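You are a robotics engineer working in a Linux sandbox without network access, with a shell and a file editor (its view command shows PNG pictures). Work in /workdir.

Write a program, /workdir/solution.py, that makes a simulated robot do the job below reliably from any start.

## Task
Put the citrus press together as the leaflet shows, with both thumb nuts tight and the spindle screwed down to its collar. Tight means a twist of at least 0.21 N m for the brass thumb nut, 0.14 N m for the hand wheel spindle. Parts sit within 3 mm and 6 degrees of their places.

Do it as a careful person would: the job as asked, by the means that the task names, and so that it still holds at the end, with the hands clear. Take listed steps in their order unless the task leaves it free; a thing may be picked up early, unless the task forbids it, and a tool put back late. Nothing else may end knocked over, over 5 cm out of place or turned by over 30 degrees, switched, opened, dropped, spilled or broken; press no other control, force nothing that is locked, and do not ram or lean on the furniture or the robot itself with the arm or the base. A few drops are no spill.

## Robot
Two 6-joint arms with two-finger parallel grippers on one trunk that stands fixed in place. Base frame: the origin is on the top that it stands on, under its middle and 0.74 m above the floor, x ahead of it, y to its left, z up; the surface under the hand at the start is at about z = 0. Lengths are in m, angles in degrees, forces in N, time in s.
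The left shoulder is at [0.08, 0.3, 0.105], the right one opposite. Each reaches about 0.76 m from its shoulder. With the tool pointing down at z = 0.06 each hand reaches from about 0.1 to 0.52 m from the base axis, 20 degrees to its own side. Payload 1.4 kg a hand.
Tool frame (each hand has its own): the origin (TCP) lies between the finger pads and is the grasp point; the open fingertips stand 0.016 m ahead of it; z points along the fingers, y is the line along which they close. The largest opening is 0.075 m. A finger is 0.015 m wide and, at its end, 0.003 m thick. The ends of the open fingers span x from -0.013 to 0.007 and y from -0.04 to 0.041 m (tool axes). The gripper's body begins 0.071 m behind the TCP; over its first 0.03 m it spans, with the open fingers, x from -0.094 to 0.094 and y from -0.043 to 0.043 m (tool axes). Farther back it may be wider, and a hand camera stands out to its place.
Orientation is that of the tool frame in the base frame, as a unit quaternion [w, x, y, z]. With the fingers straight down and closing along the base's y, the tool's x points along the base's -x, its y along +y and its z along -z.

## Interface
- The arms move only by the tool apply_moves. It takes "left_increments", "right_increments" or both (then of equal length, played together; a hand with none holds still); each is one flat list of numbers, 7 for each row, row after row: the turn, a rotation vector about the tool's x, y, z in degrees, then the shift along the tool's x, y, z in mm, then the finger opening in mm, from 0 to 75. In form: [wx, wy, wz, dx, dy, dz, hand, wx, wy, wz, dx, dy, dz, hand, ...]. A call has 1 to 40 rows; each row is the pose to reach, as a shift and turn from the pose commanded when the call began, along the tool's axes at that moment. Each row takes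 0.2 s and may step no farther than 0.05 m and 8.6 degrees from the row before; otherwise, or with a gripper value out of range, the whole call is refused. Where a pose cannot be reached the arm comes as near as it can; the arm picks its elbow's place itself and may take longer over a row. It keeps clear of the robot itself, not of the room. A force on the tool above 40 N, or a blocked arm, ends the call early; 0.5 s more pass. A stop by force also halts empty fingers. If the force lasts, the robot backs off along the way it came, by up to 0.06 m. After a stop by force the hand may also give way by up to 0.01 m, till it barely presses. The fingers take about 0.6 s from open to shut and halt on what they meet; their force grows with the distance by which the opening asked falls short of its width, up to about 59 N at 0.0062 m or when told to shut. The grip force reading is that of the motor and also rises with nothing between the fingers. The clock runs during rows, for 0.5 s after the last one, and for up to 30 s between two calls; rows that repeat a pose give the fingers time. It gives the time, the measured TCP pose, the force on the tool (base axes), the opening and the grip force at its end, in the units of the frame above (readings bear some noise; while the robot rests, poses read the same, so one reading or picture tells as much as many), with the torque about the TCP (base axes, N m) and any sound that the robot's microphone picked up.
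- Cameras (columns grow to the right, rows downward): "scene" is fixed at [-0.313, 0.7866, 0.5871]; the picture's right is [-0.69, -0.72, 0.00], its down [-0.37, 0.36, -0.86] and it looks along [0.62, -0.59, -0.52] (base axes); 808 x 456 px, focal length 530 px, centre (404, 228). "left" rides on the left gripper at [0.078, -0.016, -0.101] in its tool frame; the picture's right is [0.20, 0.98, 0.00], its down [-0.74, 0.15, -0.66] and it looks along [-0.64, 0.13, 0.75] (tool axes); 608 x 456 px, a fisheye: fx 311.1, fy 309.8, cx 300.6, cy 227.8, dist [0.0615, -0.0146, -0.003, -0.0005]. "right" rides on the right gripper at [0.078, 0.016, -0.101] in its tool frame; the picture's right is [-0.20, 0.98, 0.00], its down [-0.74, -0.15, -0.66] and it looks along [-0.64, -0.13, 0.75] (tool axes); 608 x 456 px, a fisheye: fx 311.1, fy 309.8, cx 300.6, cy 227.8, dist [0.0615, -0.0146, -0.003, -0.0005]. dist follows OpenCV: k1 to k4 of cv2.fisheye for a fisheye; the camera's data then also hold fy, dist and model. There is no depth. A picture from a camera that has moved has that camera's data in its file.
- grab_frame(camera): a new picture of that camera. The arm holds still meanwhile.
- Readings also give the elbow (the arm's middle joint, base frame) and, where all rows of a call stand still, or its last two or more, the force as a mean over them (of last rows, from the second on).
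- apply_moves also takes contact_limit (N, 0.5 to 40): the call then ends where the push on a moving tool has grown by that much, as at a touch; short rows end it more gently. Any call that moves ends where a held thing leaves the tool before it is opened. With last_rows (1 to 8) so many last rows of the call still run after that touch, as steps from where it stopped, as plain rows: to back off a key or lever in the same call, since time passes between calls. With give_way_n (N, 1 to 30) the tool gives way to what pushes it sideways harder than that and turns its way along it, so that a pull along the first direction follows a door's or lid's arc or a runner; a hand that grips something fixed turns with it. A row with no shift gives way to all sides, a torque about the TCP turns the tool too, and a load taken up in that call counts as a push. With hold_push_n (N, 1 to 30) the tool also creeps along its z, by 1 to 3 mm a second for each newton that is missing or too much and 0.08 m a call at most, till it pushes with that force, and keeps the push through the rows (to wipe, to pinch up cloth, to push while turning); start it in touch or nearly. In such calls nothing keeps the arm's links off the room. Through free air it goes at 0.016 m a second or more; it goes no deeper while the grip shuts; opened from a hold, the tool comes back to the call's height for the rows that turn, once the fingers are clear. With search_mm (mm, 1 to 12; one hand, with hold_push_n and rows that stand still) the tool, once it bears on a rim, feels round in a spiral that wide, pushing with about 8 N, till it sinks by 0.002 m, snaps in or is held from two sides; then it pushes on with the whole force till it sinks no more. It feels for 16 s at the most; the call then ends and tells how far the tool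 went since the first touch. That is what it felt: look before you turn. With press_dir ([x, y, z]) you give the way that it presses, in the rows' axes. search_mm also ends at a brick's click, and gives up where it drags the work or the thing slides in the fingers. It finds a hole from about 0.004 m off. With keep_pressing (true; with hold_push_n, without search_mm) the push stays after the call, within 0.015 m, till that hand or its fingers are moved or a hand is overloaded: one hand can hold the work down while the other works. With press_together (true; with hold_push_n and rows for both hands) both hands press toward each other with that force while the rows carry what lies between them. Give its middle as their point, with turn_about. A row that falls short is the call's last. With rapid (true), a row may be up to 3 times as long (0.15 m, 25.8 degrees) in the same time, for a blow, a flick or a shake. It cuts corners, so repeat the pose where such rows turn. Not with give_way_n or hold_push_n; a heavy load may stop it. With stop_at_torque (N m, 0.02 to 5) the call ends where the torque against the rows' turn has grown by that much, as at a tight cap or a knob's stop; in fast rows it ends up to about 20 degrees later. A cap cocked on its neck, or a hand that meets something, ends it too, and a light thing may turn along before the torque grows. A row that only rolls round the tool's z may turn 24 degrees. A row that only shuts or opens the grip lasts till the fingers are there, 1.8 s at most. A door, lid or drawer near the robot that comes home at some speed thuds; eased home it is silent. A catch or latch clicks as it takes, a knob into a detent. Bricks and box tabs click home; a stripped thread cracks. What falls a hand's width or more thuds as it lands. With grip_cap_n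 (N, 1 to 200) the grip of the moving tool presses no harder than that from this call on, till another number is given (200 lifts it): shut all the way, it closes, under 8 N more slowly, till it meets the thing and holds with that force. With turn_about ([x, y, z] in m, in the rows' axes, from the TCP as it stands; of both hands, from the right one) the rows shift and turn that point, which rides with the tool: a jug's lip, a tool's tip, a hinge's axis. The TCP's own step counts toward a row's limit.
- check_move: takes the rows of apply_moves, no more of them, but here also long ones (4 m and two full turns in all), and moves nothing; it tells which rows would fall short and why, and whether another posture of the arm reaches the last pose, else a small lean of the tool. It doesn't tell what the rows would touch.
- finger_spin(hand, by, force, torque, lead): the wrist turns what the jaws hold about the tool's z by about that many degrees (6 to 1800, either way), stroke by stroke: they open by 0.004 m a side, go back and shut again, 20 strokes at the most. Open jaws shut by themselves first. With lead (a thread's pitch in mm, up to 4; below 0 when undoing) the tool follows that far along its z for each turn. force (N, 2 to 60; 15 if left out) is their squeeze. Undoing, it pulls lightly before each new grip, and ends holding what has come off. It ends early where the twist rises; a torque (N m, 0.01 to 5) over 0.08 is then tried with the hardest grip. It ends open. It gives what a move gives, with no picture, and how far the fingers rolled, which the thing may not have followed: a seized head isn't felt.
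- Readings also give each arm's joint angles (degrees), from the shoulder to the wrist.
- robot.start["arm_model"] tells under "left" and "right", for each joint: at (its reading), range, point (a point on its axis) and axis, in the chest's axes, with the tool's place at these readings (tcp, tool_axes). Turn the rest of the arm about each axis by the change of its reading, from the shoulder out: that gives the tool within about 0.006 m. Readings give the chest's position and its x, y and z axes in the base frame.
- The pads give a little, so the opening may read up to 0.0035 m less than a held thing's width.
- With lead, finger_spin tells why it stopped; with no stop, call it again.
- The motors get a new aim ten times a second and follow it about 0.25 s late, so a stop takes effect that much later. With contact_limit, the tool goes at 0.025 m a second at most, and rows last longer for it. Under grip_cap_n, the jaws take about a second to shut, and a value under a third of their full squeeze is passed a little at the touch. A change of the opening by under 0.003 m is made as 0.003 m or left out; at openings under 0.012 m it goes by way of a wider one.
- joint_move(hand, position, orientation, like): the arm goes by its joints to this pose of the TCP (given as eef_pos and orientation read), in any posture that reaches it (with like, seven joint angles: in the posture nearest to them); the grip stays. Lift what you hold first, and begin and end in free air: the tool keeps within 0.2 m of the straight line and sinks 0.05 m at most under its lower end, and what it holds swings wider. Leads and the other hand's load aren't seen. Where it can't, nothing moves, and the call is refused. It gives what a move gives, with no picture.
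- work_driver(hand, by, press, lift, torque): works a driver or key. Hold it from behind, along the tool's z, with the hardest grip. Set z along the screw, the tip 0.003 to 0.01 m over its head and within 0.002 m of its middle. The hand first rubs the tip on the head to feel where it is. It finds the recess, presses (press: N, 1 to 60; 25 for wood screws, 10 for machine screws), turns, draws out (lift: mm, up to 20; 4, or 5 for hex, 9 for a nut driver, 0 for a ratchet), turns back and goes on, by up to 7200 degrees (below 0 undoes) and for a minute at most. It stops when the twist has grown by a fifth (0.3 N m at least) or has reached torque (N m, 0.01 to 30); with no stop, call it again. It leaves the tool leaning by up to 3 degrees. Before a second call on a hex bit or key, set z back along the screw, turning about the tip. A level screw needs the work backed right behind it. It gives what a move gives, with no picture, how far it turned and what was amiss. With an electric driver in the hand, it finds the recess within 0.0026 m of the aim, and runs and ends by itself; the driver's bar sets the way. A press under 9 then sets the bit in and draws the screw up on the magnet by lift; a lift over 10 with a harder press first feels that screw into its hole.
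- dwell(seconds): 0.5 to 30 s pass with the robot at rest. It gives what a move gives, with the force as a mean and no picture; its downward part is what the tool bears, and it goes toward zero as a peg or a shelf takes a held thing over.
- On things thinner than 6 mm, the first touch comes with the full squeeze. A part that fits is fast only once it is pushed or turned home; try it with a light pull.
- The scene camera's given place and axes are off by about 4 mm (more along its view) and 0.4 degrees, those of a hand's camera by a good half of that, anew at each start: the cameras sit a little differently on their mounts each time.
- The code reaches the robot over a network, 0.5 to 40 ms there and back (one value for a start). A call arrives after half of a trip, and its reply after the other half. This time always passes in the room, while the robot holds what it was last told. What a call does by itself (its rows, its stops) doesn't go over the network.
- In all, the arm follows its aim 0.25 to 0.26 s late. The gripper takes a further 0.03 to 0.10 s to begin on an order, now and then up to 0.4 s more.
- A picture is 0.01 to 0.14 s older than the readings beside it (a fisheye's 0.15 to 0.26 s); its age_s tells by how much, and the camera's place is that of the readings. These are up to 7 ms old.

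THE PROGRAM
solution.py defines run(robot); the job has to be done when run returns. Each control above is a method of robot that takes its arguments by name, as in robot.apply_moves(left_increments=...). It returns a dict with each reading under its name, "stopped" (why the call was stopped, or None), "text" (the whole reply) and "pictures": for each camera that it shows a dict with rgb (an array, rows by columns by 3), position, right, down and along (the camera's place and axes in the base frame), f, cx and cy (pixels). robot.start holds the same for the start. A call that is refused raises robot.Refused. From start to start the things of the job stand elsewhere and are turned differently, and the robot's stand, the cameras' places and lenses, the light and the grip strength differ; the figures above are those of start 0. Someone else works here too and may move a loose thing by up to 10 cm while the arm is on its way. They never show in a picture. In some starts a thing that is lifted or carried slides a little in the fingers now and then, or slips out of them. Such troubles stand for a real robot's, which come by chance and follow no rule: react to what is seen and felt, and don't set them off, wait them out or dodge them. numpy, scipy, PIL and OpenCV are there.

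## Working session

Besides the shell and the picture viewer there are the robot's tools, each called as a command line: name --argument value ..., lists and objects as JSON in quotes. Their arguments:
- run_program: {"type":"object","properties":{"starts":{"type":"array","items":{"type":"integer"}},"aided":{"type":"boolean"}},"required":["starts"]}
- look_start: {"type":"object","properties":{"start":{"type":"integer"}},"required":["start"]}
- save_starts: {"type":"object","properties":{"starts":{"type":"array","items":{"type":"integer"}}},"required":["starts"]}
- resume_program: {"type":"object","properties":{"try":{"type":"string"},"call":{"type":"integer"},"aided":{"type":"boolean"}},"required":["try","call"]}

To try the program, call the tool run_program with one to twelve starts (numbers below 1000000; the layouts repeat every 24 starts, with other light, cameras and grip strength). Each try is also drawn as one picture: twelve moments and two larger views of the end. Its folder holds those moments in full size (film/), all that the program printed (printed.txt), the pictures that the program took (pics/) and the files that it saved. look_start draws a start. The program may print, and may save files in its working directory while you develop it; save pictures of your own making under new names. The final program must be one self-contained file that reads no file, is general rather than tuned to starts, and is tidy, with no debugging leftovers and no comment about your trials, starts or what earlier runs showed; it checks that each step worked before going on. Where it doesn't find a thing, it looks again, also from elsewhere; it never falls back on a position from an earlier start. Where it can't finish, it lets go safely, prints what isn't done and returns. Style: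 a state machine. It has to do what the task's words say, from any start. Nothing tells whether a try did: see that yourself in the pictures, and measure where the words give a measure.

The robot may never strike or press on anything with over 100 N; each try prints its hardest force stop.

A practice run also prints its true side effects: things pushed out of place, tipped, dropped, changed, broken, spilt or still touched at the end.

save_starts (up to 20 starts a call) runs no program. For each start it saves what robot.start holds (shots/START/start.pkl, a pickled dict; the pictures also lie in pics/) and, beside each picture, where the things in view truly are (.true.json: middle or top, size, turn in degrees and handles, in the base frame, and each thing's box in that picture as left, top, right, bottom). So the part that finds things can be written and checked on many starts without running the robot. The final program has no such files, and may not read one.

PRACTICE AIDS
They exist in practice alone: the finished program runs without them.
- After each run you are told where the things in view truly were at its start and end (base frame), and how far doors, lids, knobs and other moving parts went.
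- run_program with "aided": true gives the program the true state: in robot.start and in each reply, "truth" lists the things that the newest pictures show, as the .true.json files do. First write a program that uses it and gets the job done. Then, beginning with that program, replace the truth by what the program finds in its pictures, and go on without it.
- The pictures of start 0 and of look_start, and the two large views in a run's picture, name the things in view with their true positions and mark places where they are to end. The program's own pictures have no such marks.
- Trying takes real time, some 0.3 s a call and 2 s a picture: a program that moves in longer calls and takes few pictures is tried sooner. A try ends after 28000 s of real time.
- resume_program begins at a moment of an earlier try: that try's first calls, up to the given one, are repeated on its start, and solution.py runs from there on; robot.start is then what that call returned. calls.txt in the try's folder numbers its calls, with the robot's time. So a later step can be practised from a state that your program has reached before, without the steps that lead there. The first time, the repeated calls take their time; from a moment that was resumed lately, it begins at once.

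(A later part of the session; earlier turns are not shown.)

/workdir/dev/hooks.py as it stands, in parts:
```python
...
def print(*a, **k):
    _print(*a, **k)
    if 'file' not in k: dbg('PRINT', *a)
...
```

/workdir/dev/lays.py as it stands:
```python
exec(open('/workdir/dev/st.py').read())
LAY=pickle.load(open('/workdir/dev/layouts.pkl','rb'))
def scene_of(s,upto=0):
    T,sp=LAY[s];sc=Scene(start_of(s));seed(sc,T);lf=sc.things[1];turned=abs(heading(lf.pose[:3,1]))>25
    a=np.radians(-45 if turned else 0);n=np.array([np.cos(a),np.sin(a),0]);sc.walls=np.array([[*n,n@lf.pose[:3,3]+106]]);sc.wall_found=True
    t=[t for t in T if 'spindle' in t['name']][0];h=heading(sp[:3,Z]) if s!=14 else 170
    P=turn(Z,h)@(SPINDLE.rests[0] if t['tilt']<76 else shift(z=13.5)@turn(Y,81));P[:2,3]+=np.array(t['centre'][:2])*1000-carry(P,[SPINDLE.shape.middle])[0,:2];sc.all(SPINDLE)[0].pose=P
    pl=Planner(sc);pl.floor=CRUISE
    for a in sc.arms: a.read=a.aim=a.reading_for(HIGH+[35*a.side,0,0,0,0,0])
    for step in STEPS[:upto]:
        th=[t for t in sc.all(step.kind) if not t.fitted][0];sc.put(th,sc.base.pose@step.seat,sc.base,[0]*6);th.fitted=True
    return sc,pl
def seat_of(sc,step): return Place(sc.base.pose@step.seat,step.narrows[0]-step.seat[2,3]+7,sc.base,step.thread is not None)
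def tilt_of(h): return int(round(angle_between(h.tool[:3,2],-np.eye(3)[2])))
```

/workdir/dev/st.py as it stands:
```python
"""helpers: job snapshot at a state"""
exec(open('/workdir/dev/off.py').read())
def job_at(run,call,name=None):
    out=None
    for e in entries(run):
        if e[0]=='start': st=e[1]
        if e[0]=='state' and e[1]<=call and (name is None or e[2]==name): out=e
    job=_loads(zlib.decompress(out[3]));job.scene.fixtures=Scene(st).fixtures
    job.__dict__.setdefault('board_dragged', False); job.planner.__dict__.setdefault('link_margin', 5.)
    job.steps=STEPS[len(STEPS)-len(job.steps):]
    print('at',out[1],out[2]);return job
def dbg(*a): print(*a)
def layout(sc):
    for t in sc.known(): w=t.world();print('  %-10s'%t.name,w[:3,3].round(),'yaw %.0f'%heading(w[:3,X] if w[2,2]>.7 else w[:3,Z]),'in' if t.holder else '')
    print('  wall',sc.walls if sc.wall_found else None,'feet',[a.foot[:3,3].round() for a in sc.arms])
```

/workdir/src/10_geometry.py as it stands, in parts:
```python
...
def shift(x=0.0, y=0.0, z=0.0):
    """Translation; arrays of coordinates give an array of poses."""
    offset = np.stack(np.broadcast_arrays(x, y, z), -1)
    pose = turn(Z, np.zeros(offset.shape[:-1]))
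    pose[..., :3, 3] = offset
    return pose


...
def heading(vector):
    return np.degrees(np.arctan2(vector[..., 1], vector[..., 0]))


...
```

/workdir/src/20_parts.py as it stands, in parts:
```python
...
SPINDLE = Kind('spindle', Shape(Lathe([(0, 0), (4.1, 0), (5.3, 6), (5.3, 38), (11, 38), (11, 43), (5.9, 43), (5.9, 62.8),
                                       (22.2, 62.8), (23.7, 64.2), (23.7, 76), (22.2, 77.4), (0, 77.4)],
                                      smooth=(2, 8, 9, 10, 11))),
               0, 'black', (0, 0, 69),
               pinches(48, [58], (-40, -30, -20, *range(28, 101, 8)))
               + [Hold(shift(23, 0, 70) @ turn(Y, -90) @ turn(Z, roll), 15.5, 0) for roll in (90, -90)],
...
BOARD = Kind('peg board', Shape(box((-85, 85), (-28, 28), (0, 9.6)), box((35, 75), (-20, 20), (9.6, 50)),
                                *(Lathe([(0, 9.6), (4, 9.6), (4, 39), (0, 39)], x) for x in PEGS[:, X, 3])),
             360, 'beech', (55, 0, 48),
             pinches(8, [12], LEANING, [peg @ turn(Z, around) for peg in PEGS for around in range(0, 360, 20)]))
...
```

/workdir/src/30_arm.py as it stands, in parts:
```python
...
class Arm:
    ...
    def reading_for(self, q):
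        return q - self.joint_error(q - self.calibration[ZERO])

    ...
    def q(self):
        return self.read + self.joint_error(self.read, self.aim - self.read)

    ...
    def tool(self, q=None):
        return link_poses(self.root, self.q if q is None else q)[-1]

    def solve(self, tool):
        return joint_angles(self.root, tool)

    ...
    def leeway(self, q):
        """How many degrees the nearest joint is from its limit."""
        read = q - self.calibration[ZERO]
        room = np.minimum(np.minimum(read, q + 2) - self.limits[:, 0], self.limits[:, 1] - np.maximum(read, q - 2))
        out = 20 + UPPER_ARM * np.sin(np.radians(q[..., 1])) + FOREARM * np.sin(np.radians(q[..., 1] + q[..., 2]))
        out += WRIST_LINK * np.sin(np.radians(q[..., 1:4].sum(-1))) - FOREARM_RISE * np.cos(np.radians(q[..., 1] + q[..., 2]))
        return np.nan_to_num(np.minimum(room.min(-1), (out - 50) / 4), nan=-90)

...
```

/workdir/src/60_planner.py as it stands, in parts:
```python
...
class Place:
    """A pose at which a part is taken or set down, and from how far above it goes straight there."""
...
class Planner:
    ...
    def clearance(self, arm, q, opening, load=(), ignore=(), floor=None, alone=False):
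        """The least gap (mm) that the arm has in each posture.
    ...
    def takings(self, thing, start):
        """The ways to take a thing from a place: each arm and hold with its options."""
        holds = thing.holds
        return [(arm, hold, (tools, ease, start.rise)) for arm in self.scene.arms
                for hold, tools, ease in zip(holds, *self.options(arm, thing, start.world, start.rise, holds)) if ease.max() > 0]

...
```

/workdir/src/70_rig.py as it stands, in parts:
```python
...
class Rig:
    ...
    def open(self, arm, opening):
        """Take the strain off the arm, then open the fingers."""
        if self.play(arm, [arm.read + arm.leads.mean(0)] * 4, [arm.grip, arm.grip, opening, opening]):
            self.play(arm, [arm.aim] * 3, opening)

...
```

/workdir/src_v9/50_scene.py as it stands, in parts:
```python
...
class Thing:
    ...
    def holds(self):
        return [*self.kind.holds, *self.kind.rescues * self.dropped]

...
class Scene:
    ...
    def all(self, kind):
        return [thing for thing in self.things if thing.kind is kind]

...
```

View /tmp/a.png

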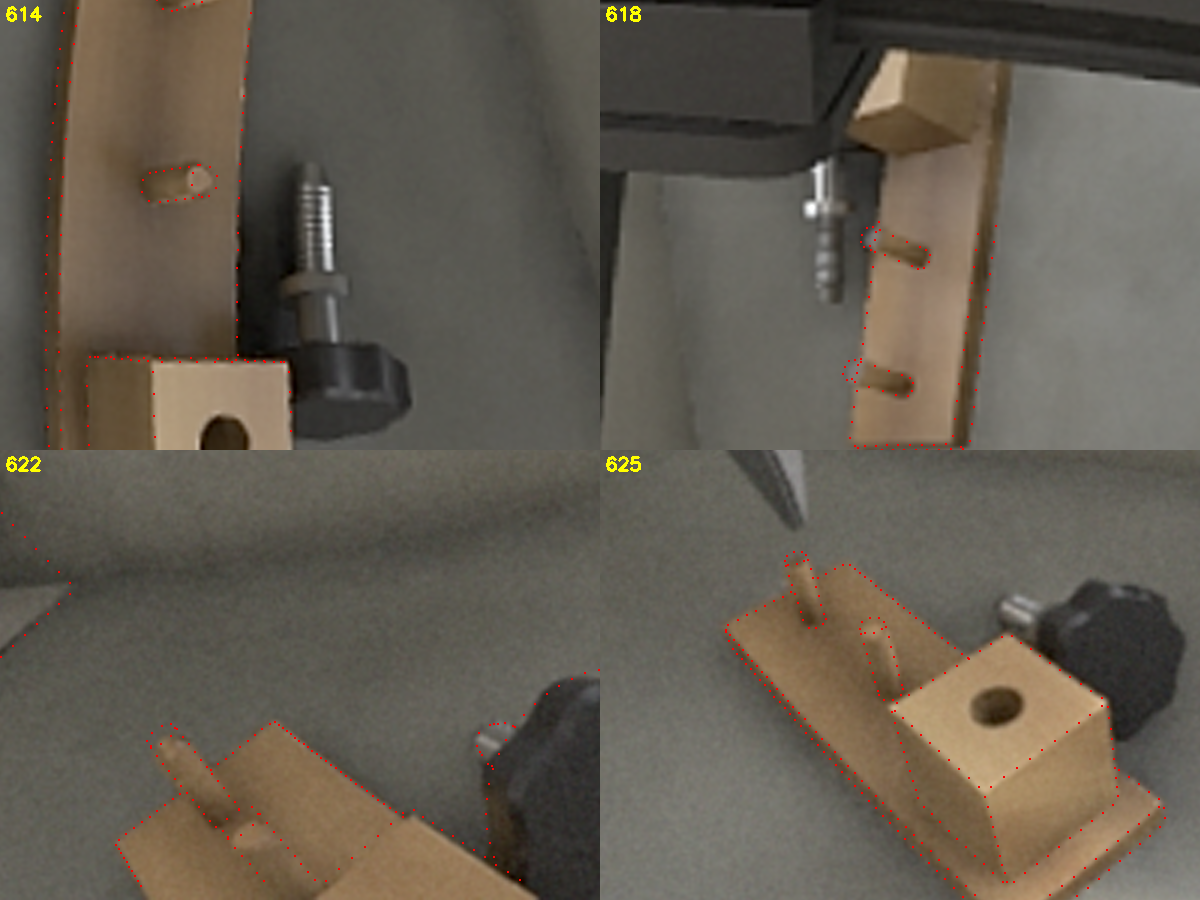

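```bash
cd /workdir; cat > /tmp/d12.py <<'E'
exec(open('/workdir/dev/lays.py').read())
sc,pl=scene_of(11,11)
for a in sc.arms: a.read=a.aim=a.reading_for(a.aside)
thing=sc.all(SPINDLE)[0];board,=sc.all(BOARD)
T=pl.takings(board,Place(board.pose))
for a,h,e in T: print(a.name,tilt_of(h),h.tool[:3,3].round(),round(heading(h.tool[:3,2])),round(e[1].max()),pl.clearance(a,a.solve(e[0]),17,alone=True).round(1),why(sc,a,a.solve(e[0]),17))
for a in sc.arms:
    tools=board.pose@np.array([h.tool for h in BOARD.holds]);q=a.solve(tools);q2=a.solve(shift(z=72)@tools);ok=(a.leeway(q)>1)&(a.leeway(q2)>1);print(a.name,ok.sum())
    for i in np.flatnonzero(ok)[::3]: h=BOARD.holds[i];print('  ',tilt_of(h),h.tool[:3,3].round(),round(heading(h.tool[:3,2])),q[i].round(),why(sc,a,q[i],17,[board]))
E
python3 /tmp/d12.py
```

```text
right 52 [-58.  -1.  37.] 160 26 [0.5] [(0, 'peg board', 2, [550, 137, 34]), (16, 'floor', 42, [445, 46, 37])]
right 48 [-8. -3. 38.] 120 26 [0.5] [(0, 'peg board', 2, [533, 94, 34]), (26, 'floor', 42, [394, 92, 47])]
right 52 [-8. -4. 37.] 120 29 [0.5] [(0, 'peg board', 2, [533, 94, 34]), (16, 'floor', 42, [394, 92, 37])]
right 44 [-7. -2. 38.] 140 29 [0.5] [(0, 'peg board', 2, [530, 93, 34]), (26, 'wall', 28, [553, 71, 132])]
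right 48 [-7. -3. 38.] 140 31 [0.5] [(0, 'peg board', 2, [530, 93, 34]), (26, 'floor', 42, [400, 43, 47])]
right 52 [-7. -3. 37.] 140 29 [0.5] [(0, 'peg board', 2, [530, 93, 34]), (16, 'floor', 42, [400, 43, 37])]
right 44 [-6. -1. 38.] 160 30 [0.5] [(0, 'peg board', 2, [527, 91, 34]), (26, 'wall', 28, [557, 78, 132])]
right 48 [-6. -1. 38.] 160 31 [0.5] [(0, 'peg board', 2, [528, 91, 34]), (24, 'spindle', 22, [531, 56, 58])]
right 52 [-6. -1. 37.] 160 29 [0.5] [(0, 'peg board', 2, [528, 91, 34]), (16, 'floor', 42, [423, -1, 37])]
right 44 [-6. -0. 38.] 180 25 [0.5] [(0, 'peg board', 2, [526, 88, 34]), (24, 'spindle', 22, [542, 58, 60])]
right 48 [-6. -0. 38.] 180 30 [0.5] [(0, 'peg board', 2, [526, 88, 34]), (22, 'spindle', 22, [541, 56, 58])]
right 52 [-6. -0. 37.] 180 29 [0.5] [(0, 'peg board', 2, [526, 88, 34]), (16, 'floor', 42, [459, -34, 37])]
left 101
   38 [-65.  -2.  39.] 40 [-12.  49.  58.  55. -34.  59.] [(-14, 'yoke', 53, [188, 273, 203]), (-13, 'sleeve', 53, [188, 273, 203])]
   52 [-65.  -3.  37.] 40 [ -8.  44.  73.  38. -47.  57.] [(-7, 'nut', 52, [213, 279, 250]), (-5, 'yoke', 52, [213, 279, 250])]
   32 [-64.  -3.  39.] 60 [-15.  45.  65.  46. -21.  37.] [(-25, 'nut', 52, [212, 259, 248]), (-19, 'yoke', 52, [212, 259, 248])]
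   48 [-64.  -3.  38.] 60 [-11.  35.  88.  19. -32.  34.] [(-7, 'nut', 52, [189, 274, 269]), (-1, 'yoke', 52, [189, 274, 269])]
   68 [-64.  -4.  34.] 60 [ -7.  33. 109. -19. -45.  23.] [(-26, 'floor', 42, [468, 236, -5]), (5, 'nut', 52, [183, 285, 274])]
   38 [-63.  -4.  39.] 80 [-16.  36.  83.  25. -12.  16.] [(-16, 'nut', 52, [188, 262, 267]), (-8, 'yoke', 53, [160, 270, 226])]
   52 [-63.  -4.  37.] 80 [-14.  29. 103.  -1. -17.  14.] [(4, 'nut', 52, [169, 271, 280]), (8, 'yoke', 53, [146, 277, 236])]
   26 [-62.  -3.  39.] 100 [-19.  46.  62.  47.   1.  -3.] [(-33, 'nut', 52, [211, 247, 245]), (-26, 'yoke', 53, [178, 259, 209])]
   44 [-61.  -4.  38.] 100 [-19.  31.  94.  11.   2.  -2.] [(-5, 'nut', 52, [172, 260, 276]), (0, 'yoke', 53, [148, 268, 233])]
   60 [-61.  -4.  36.] 100 [-19.  26. 114. -20.   3.  -2.] [(-6, 'floor', 42, [419, 155, 15]), (9, 'nut', 52, [158, 264, 284])]
   32 [-60.  -3.  39.] 120 [-21.  42.  71.  39.  13. -22.] [(-30, 'nut', 52, [198, 245, 255]), (-26, 'base', 52, [198, 245, 255])]
   48 [-60.  -3.  38.] 120 [-23.  31.  96.   9.  20. -19.] [(-7, 'nut', 52, [169, 251, 276]), (-2, 'yoke', 53, [146, 261, 233])]
   68 [-60.  -4.  34.] 120 [-26.  29. 117. -30.  28. -13.] [(-26, 'floor', 42, [423, 106, -5]), (-1, 'nut', 52, [160, 248, 280])]
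   44 [-59.  -2.  38.] 140 [-26.  39.  80.  31.  32. -41.] [(-25, 'nut', 52, [187, 236, 261]), (-22, 'base', 52, [187, 236, 261])]
   60 [-59.  -3.  36.] 140 [-30.  34.  97.   4.  44. -35.] [(-15, 'nut', 52, [171, 234, 270]), (-8, 'base', 52, [171, 234, 270])]
   48 [-58.  -1.  38.] 160 [-29.  49.  62.  52.  45. -65.] [(-34, 'nut', 52, [206, 218, 237]), (-33, 'yoke', 52, [206, 218, 237])]
   68 [-58.  -2.  34.] 160 [-34.  46.  78.  29.  65. -61.] [(-29, 'nut', 52, [192, 208, 244]), (-26, 'floor', 42, [472, 25, -5])]
   32 [-12.  -2.  39.] 40 [-19.  49.  58.  56. -27.  52.] [(-30, 'nut', 52, [217, 244, 238]), (-28, 'sleeve', 53, [182, 256, 204])]
   48 [-13.  -3.  38.] 40 [-15.  41.  78.  34. -41.  51.] [(-23, 'nut', 52, [201, 262, 257]), (-14, 'yoke', 53, [170, 270, 219])]
   68 [-13.  -3.  34.] 40 [-10.  38.  97.   1. -58.  40.] [(-26, 'floor', 42, [486, 213, -5]), (-9, 'nut', 52, [196, 276, 264])]
   38 [-12.  -3.  39.] 60 [-20.  38.  79.  31. -22.  30.] [(-22, 'nut', 52, [190, 252, 263]), (-16, 'base', 52, [190, 252, 263])]
   52 [-12.  -4.  37.] 60 [-17.  31.  98.   7. -30.  27.] [(-4, 'nut', 52, [174, 264, 276]), (1, 'yoke', 53, [150, 272, 233])]
   26 [-10.  -3.  39.] 80 [-23.  45.  63.  47.  -6.  11.] [(-40, 'nut', 52, [205, 236, 247]), (-31, 'base', 52, [205, 236, 247])]
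   44 [-11.  -4.  38.] 80 [-22.  31.  95.  12. -10.  10.] [(-6, 'nut', 52, [169, 254, 277]), (0, 'yoke', 53, [146, 264, 234])]
   60 [-11.  -4.  36.] 80 [-21.  26. 114. -19. -14.   8.] [(-6, 'floor', 42, [412, 154, 15]), (9, 'nut', 52, [156, 262, 285])]
   32 [-9. -3. 39.] 100 [-25.  39.  76.  34.   4.  -8.] [(-25, 'nut', 52, [188, 238, 261]), (-22, 'base', 52, [188, 238, 261])]
   48 [-9. -4. 38.] 100 [-26.  29. 101.   4.   7.  -7.] [(0, 'nut', 52, [159, 249, 281]), (5, 'yoke', 53, [138, 260, 236])]
   68 [-9. -4. 34.] 100 [-27.  26. 122. -36.  10.  -5.] [(-26, 'floor', 42, [400, 107, -5]), (-6, 'yoke', 47, [297, 175, 238])]
   38 [-8. -3. 39.] 120 [-28.  37.  81.  30.  19. -27.] [(-21, 'nut', 52, [179, 233, 265]), (-17, 'base', 52, [179, 233, 265])]
   52 [-8. -4. 37.] 120 [-31.  30. 100.   5.  27. -24.] [(-3, 'nut', 52, [159, 238, 278]), (2, 'yoke', 53, [138, 251, 234])]
   32 [-8. -2. 39.] 140 [-29.  47.  60.  53.  25. -48.] [(-37, 'nut', 52, [202, 219, 242]), (-30, 'yoke', 53, [170, 237, 207])]
   48 [-7. -3. 38.] 140 [-33.  39.  81.  30.  38. -46.] [(-24, 'nut', 52, [177, 220, 261]), (-16, 'base', 52, [177, 220, 261])]
   68 [-7. -3. 34.] 140 [-38.  36. 101.  -4.  55. -36.] [(-26, 'floor', 42, [417, 14, -5]), (-11, 'nut', 52, [163, 215, 267])]
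   60 [-6. -2. 36.] 160 [-38.  52.  62.  54.  58. -75.] [(-24, 'yoke', 52, [195, 191, 230]), (-18, 'sleeve', 53, [165, 215, 198])]
right 31
   68 [-60.  -4.  34.] 120 [ 50.  59.  60.   2. -41.  22.] [(-25, 'floor', 42, [421, 139, -4]), (26, 'wall', 16, [569, 123, 34])]
   52 [-58.  -1.  37.] 160 [40. 59. 52. 19.  3. -2.] [(16, 'floor', 42, [445, 46, 37]), (24, 'wall', 28, [570, 115, 133])]
   60 [-58.  -0.  36.] 180 [ 36.  57.  60.   7.  25. -15.] [(-4, 'floor', 42, [482, 13, 17]), (23, 'wall', 34, [563, 87, 141])]
   68 [-9. -4. 34.] 100 [ 51.  60.  56.  22. -58.  43.] [(-25, 'floor', 42, [409, 138, -4]), (28, 'base', 42, [409, 138, -4])]
   60 [-8. -4. 36.] 120 [ 47.  49.  73.   7. -36.  26.] [(-4, 'floor', 42, [395, 92, 17]), (29, 'wall', 16, [546, 76, 34])]
   48 [-7. -3. 38.] 140 [ 42.  49.  66.  19. -13.  12.] [(26, 'floor', 42, [400, 43, 47]), (27, 'wall', 28, [547, 68, 133])]
   68 [-7. -3. 34.] 140 [ 43.  42.  94. -23. -18.   8.] [(-25, 'floor', 42, [404, 45, -4]), (28, 'spindle', 22, [515, 57, 46])]
   52 [-6. -1. 37.] 160 [38. 45. 76.  8.  5. -3.] [(16, 'floor', 42, [423, -1, 37]), (23, 'spindle', 22, [530, 55, 56])]
   44 [-6. -0. 38.] 180 [ 35.  55.  52.  33.  20. -21.] [(24, 'spindle', 22, [542, 58, 60]), (25, 'wall', 34, [554, 68, 148])]
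   60 [-6. -0. 36.] 180 [ 33.  46.  81.  -2.  27. -16.] [(-4, 'floor', 42, [459, -33, 17]), (12, 'spindle', 25, [535, 37, 64])]
   68 [-6.  2. 34.] -160 [ 28.  52.  73.   1.  51. -29.] [(-25, 'floor', 42, [505, -49, -4]), (2, 'spindle', 29, [549, 19, 63])]
```

```bash
cd /workdir; wc -l src/*.py; cat build.sh; cat dev/hooks.py; grep -n "def drag" -A45 src/60_planner.py
```

```text
    30 src/00_head.py
   231 src/10_geometry.py
   150 src/20_parts.py
   225 src/30_arm.py
   232 src/40_vision.py
   351 src/50_scene.py
   362 src/60_planner.py
   174 src/70_rig.py
    68 src/80_lookout.py
   633 src/90_job.py
  2456 total
#!/bin/bash
# ./build.sh            -> final solution.py
# ./build.sh dev [test] -> solution.py with logging hooks (and a test file)
cd /workdir
if [ "$1" = dev ]; then cat src/*.py dev/hooks.py $2 > solution.py; else cat src/*.py | grep -v '^ *dbg(' > solution.py; fi
python3 -m py_compile solution.py && wc -l solution.py


# ===== DEV HOOKS =====
import pickle, io, time, os, sys, zlib, traceback
np.set_printoptions(precision=2, linewidth=200, suppress=True)
_G = globals()
def _named():
    out = {}
    for k, v in _G.items():
        if isinstance(v, (Kind, Shape)) or (isinstance(v, type) and v.__module__ == Kind.__module__): out[id(v)] = k
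    return out
class _P(pickle.Pickler):
    def __init__(s, f): super().__init__(f); s.named = _named()
    def persistent_id(s, o):
        if isinstance(o, _Robot): return 'robot'
        if isinstance(o, type): return None
        return s.named.get(id(o))
    def reducer_override(s, o):
        if isinstance(o, type) and id(o) in s.named: return eval, (s.named[id(o)], _Glob())
        return NotImplemented
class _Glob: pass
def _dumps(o):
    f = io.BytesIO(); named = _named()
    class P(pickle.Pickler):
        def persistent_id(s, x):
            if isinstance(x, _Robot): return 'robot'
            return named.get(id(x))
        def reducer_override(s, x):
            if not isinstance(x, type) and id(type(x)) in named and hasattr(x, '__dict__') and not isinstance(x, BaseException):
                d = dict(x.__dict__)
                if isinstance(x, View): d['rgb'] = cv2.imencode('.png', x.rgb)[1] if _KEEP_RGB[0] else None
                if isinstance(x, Scene): d.pop('fixtures')
                return object.__new__, (type(x),), d
            return NotImplemented
    P(f, 4).dump(o)
    return f.getvalue()
_KEEP_RGB = [True]
def _loads(b, robot=None):
    class U(pickle.Unpickler):
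        def persistent_load(s, k): return robot if k == 'robot' else _G[k]
    return U(io.BytesIO(b)).load()
class _Robot:
    def __init__(s, r, calls=0): s.r = r; s.start = r.start; s.Refused = r.Refused; s.calls = calls; s.last = r.start; s.truth = r.start.get('truth'); s.t = r.start.get('time_s', 0)
    def __getattr__(s, n):
        def f(**k):
            if s.t > CAP[0]: raise _Stop('time')
            s.calls += 1
            rep = getattr(s.r, n)(**k)
            if n != 'grab_frame': s.last = rep
            if rep.get('truth'): s.truth = rep['truth']
            s.t = rep.get('time_s', s.t)
            _log(('call', s.calls, n, k, {a: b for a, b in rep.items() if a not in ('pictures', 'text', 'truth')}, rep['text'] if rep.get('stopped') or 'sound' in str(list(rep)) else None))
            return rep
        return f
def _log(e):
    with open('log.pkl', 'ab') as f: pickle.dump(e, f)
def dbg(*a):
    with open('dbg.txt', 'a') as f: print(f'[{_R[0].calls} {_R[0].t:.0f}s]' if _R[0] else '', *a, file=f)
_R = [None]
_look = Rig.look
def _look_logged(self, arm):
    v = _look(self, arm); v.call = self.robot.calls
    _KEEP_RGB[0] = True
    _log(('view', self.robot.calls, zlib.compress(_dumps((self.scene, v)), 1), self.robot.truth))
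    return v
Rig.look = _look_logged
def _truth_errors(job):
    T = _R[0].truth or []
    names = {'press base': BASE, 'steel juice cup': CUP, 'yellow pulp sieve': SIEVE, 'funnel cradle': CRADLE, 'press funnel': FUNNEL, 'orange reamer cone': CONE, 'press dome': DOME, 'green yoke': YOKE, 'long black sleeve': SLEEVE, 'hand wheel spindle': SPINDLE, 'brass thumb nut': NUT, 'beech peg board': BOARD, 'leaflet': LEAFLET}
    e = job.errand
    if not e or e.thing.pose is None: return ''
    c = [np.array(t['centre']) * 1000 - carry(e.thing.world(), [e.thing.kind.shape.middle])[0] for t in T if names.get(t['name']) is e.thing.kind]
    b = [np.array(t['centre']) * 1000 - carry(job.scene.base.world(), [BASE.shape.middle])[0] for t in T if t['name'] == 'press base']
    if b: job._off = b[0]
    return (min(c, key=length) - getattr(job, '_off', 0)).round(1) if c else ''
class _Stop(Exception): pass
def _wrap(name):
    method = getattr(Job, name)
    def state(self):
        _KEEP_RGB[0] = name in ('find_base', 'find_parts', 'search')
        views = self.lookout.views
        if not _KEEP_RGB[0]: self.lookout.views = []
        _log(('state', _R[0].calls, name, zlib.compress(_dumps(self), 1)))
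        self.lookout.views = views
        e = self.errand
        dbg(name, *((e.thing.name, e.arm.name, 'tilt %.0f' % angle_between(e.hold.tool[:3, 2], -np.eye(3)[2]), 'w', e.hold.width, 'relay' * (e.spot is not None)) if e and name == 'reach' else ()), 'cpu %.0f' % time.process_time())
        if name in STOP_AT or name == 'choose' and len(self.steps) <= LEFT[0]: raise _Stop(name)
        return method(self)
    state.__name__ = name
    setattr(Job, name, state)
STOP_AT, LEFT, CAP = [], [-1], [2300]
for _n in 'get_up find_base find_parts search choose reach grasp deliver set_down line_up lower release start_thread take_up screw tighten check recover retreat set_aside finish'.split():
    if hasattr(Job, _n): _wrap(_n)
_measure = Scene.measure
def _measure_logged(self, view, things=None):
    o = _measure(self, view, things)
    if sys._getframe(1).f_code.co_name not in ('try_out',):
        dbg('    see', getattr(view, 'call', ''), view.arm.name[0], ' '.join('%s:%.2f' % (t.name[:4], s.agreement) for t, s in o.items()))
    return o
Scene.measure = _measure_logged
_print = print
def print(*a, **k):
    _print(*a, **k)
    if 'file' not in k: dbg('PRINT', *a)
def tr(name, z=.1):
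    return [(np.round(np.array(t['centre']) * 1000).astype(int).tolist(), t['yaw'], t['tilt']) for t in _R[0].truth or [] if name in t['name'] and t['centre'][2] > z]
RESUME = None
def run(robot):
    if RESUME:
        ent = []
        with open(f'/workdir/runs/{RESUME[0]}/log.pkl', 'rb') as f:
            while True:
                try: e = pickle.load(f)
                except EOFError: break
                if e[0] == 'start': start = e[1]
                if e[0] == 'state' and e[1] == RESUME[1]: ent.append(e)
        e = ent[0] if len(RESUME) < 3 else ([x for x in ent if x[2] == RESUME[2]] or ent)[-1]
        robot = _R[0] = _Robot(robot, e[1]); _log(('start', start))
        job = _loads(zlib.decompress(e[3]), robot); job.scene.fixtures = Scene(start).fixtures
        for v in job.lookout.views: v.rgb = cv2.imdecode(v.rgb, 1)
        def same(h, kind): return next((x for x in kind.holds if np.allclose(x.tool, h.tool)), h)
        job.__dict__.setdefault('board_dragged', False); job.planner.__dict__.setdefault('link_margin', 5.)
        job.steps = STEPS[len(STEPS) - len(job.steps):] if job.steps else []
        state = getattr(job, RESUME[2] if len(RESUME) > 2 else e[2])
    else:
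        robot = _R[0] = _Robot(robot); _log(('start', dict(robot.start)))
        job = Job(robot); state = job.get_up
    try: job.run(state)
    except _Stop as stop: _print('DEV STOP', stop)
    finally: job.lookout.views = []; _log(('state', robot.calls, 'end', zlib.compress(_dumps(job), 1))); _print('time', round(robot.t), 'cpu', round(time.process_time()), 'left', [s.kind.name for s in job.steps][:2])
331:    def drag(self, thing):
332-        """How to slide the empty peg board aside for a thing that it hems in: the arm, hold and spot; or None."""
333-        (board,), choices = self.scene.all(BOARD), []
334-        start, middle, outline = board.pose, shift(*BOARD.shape.middle), load_balls(board, shift())[:, :3]
335-        headings, turns = (each.ravel() for each in np.meshgrid(np.arange(0, 360, 22.5), (0, -14, 14)))
336-        for way in np.c_[np.zeros((len(turns), 2)), turns, carry(turn(Z, headings), [(DRAG, 0, 0)])[:, 0]]:
337-            path = start @ middle @ twisted(np.linspace(0, 1, 5)[:, None] * way) @ inverse(middle)
338-            gaps = self.room_for(board, carry(path, outline))
339-            if gaps.min() > min(gaps[0] - 1, 6):
340-                board.pose = path[-1]
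341-                eases = [ease.max() for *_, (_, ease, _) in self.takings(thing, Place(thing.world()))]
342-                choices += [(sum(sorted(eases)[-3:]), Place(path[-1]))] * bool(eases)
343-        board.pose = start
344-        takings = [(arm, hold, options) for arm, hold, options in self.takings(board, Place(start))
345-                   if self.clearance(arm, arm.solve(options[0]), gape(hold.width), alone=True)[0] > 1]
346-        for _, spot in sorted(choices, key=lambda choice: -choice[0]):
347-            if plan := self.transfer(board, takings, spot):
348-                return *plan[1:], spot
349-        return None
350-
351-    def best_swing(self, thing, goal):
352-        """The arm, hold and turn from which a threaded part is turned best, and by how much; or None."""
353-        holds, choices = thing.kind.holds, []
354-        for arm in self.scene.arms:
355-            for hold, tools, spans in zip(holds, *self.swings(arm, thing, goal.world, goal.rise, holds)):
356-                choices.append((spans.max() - 12 * hold.drawback, arm, hold, tools, spans))
357-        for _, arm, hold, tools, spans in sorted(choices, key=lambda choice: -choice[0])[:8]:
358-            if spans.max() > 20 and any(self.accesses(arm, thing, hold, tools, spans - spans.max() + 20, goal.rise)):
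359-                return arm, hold, tools, spans
360-        return None
361-
362-
```

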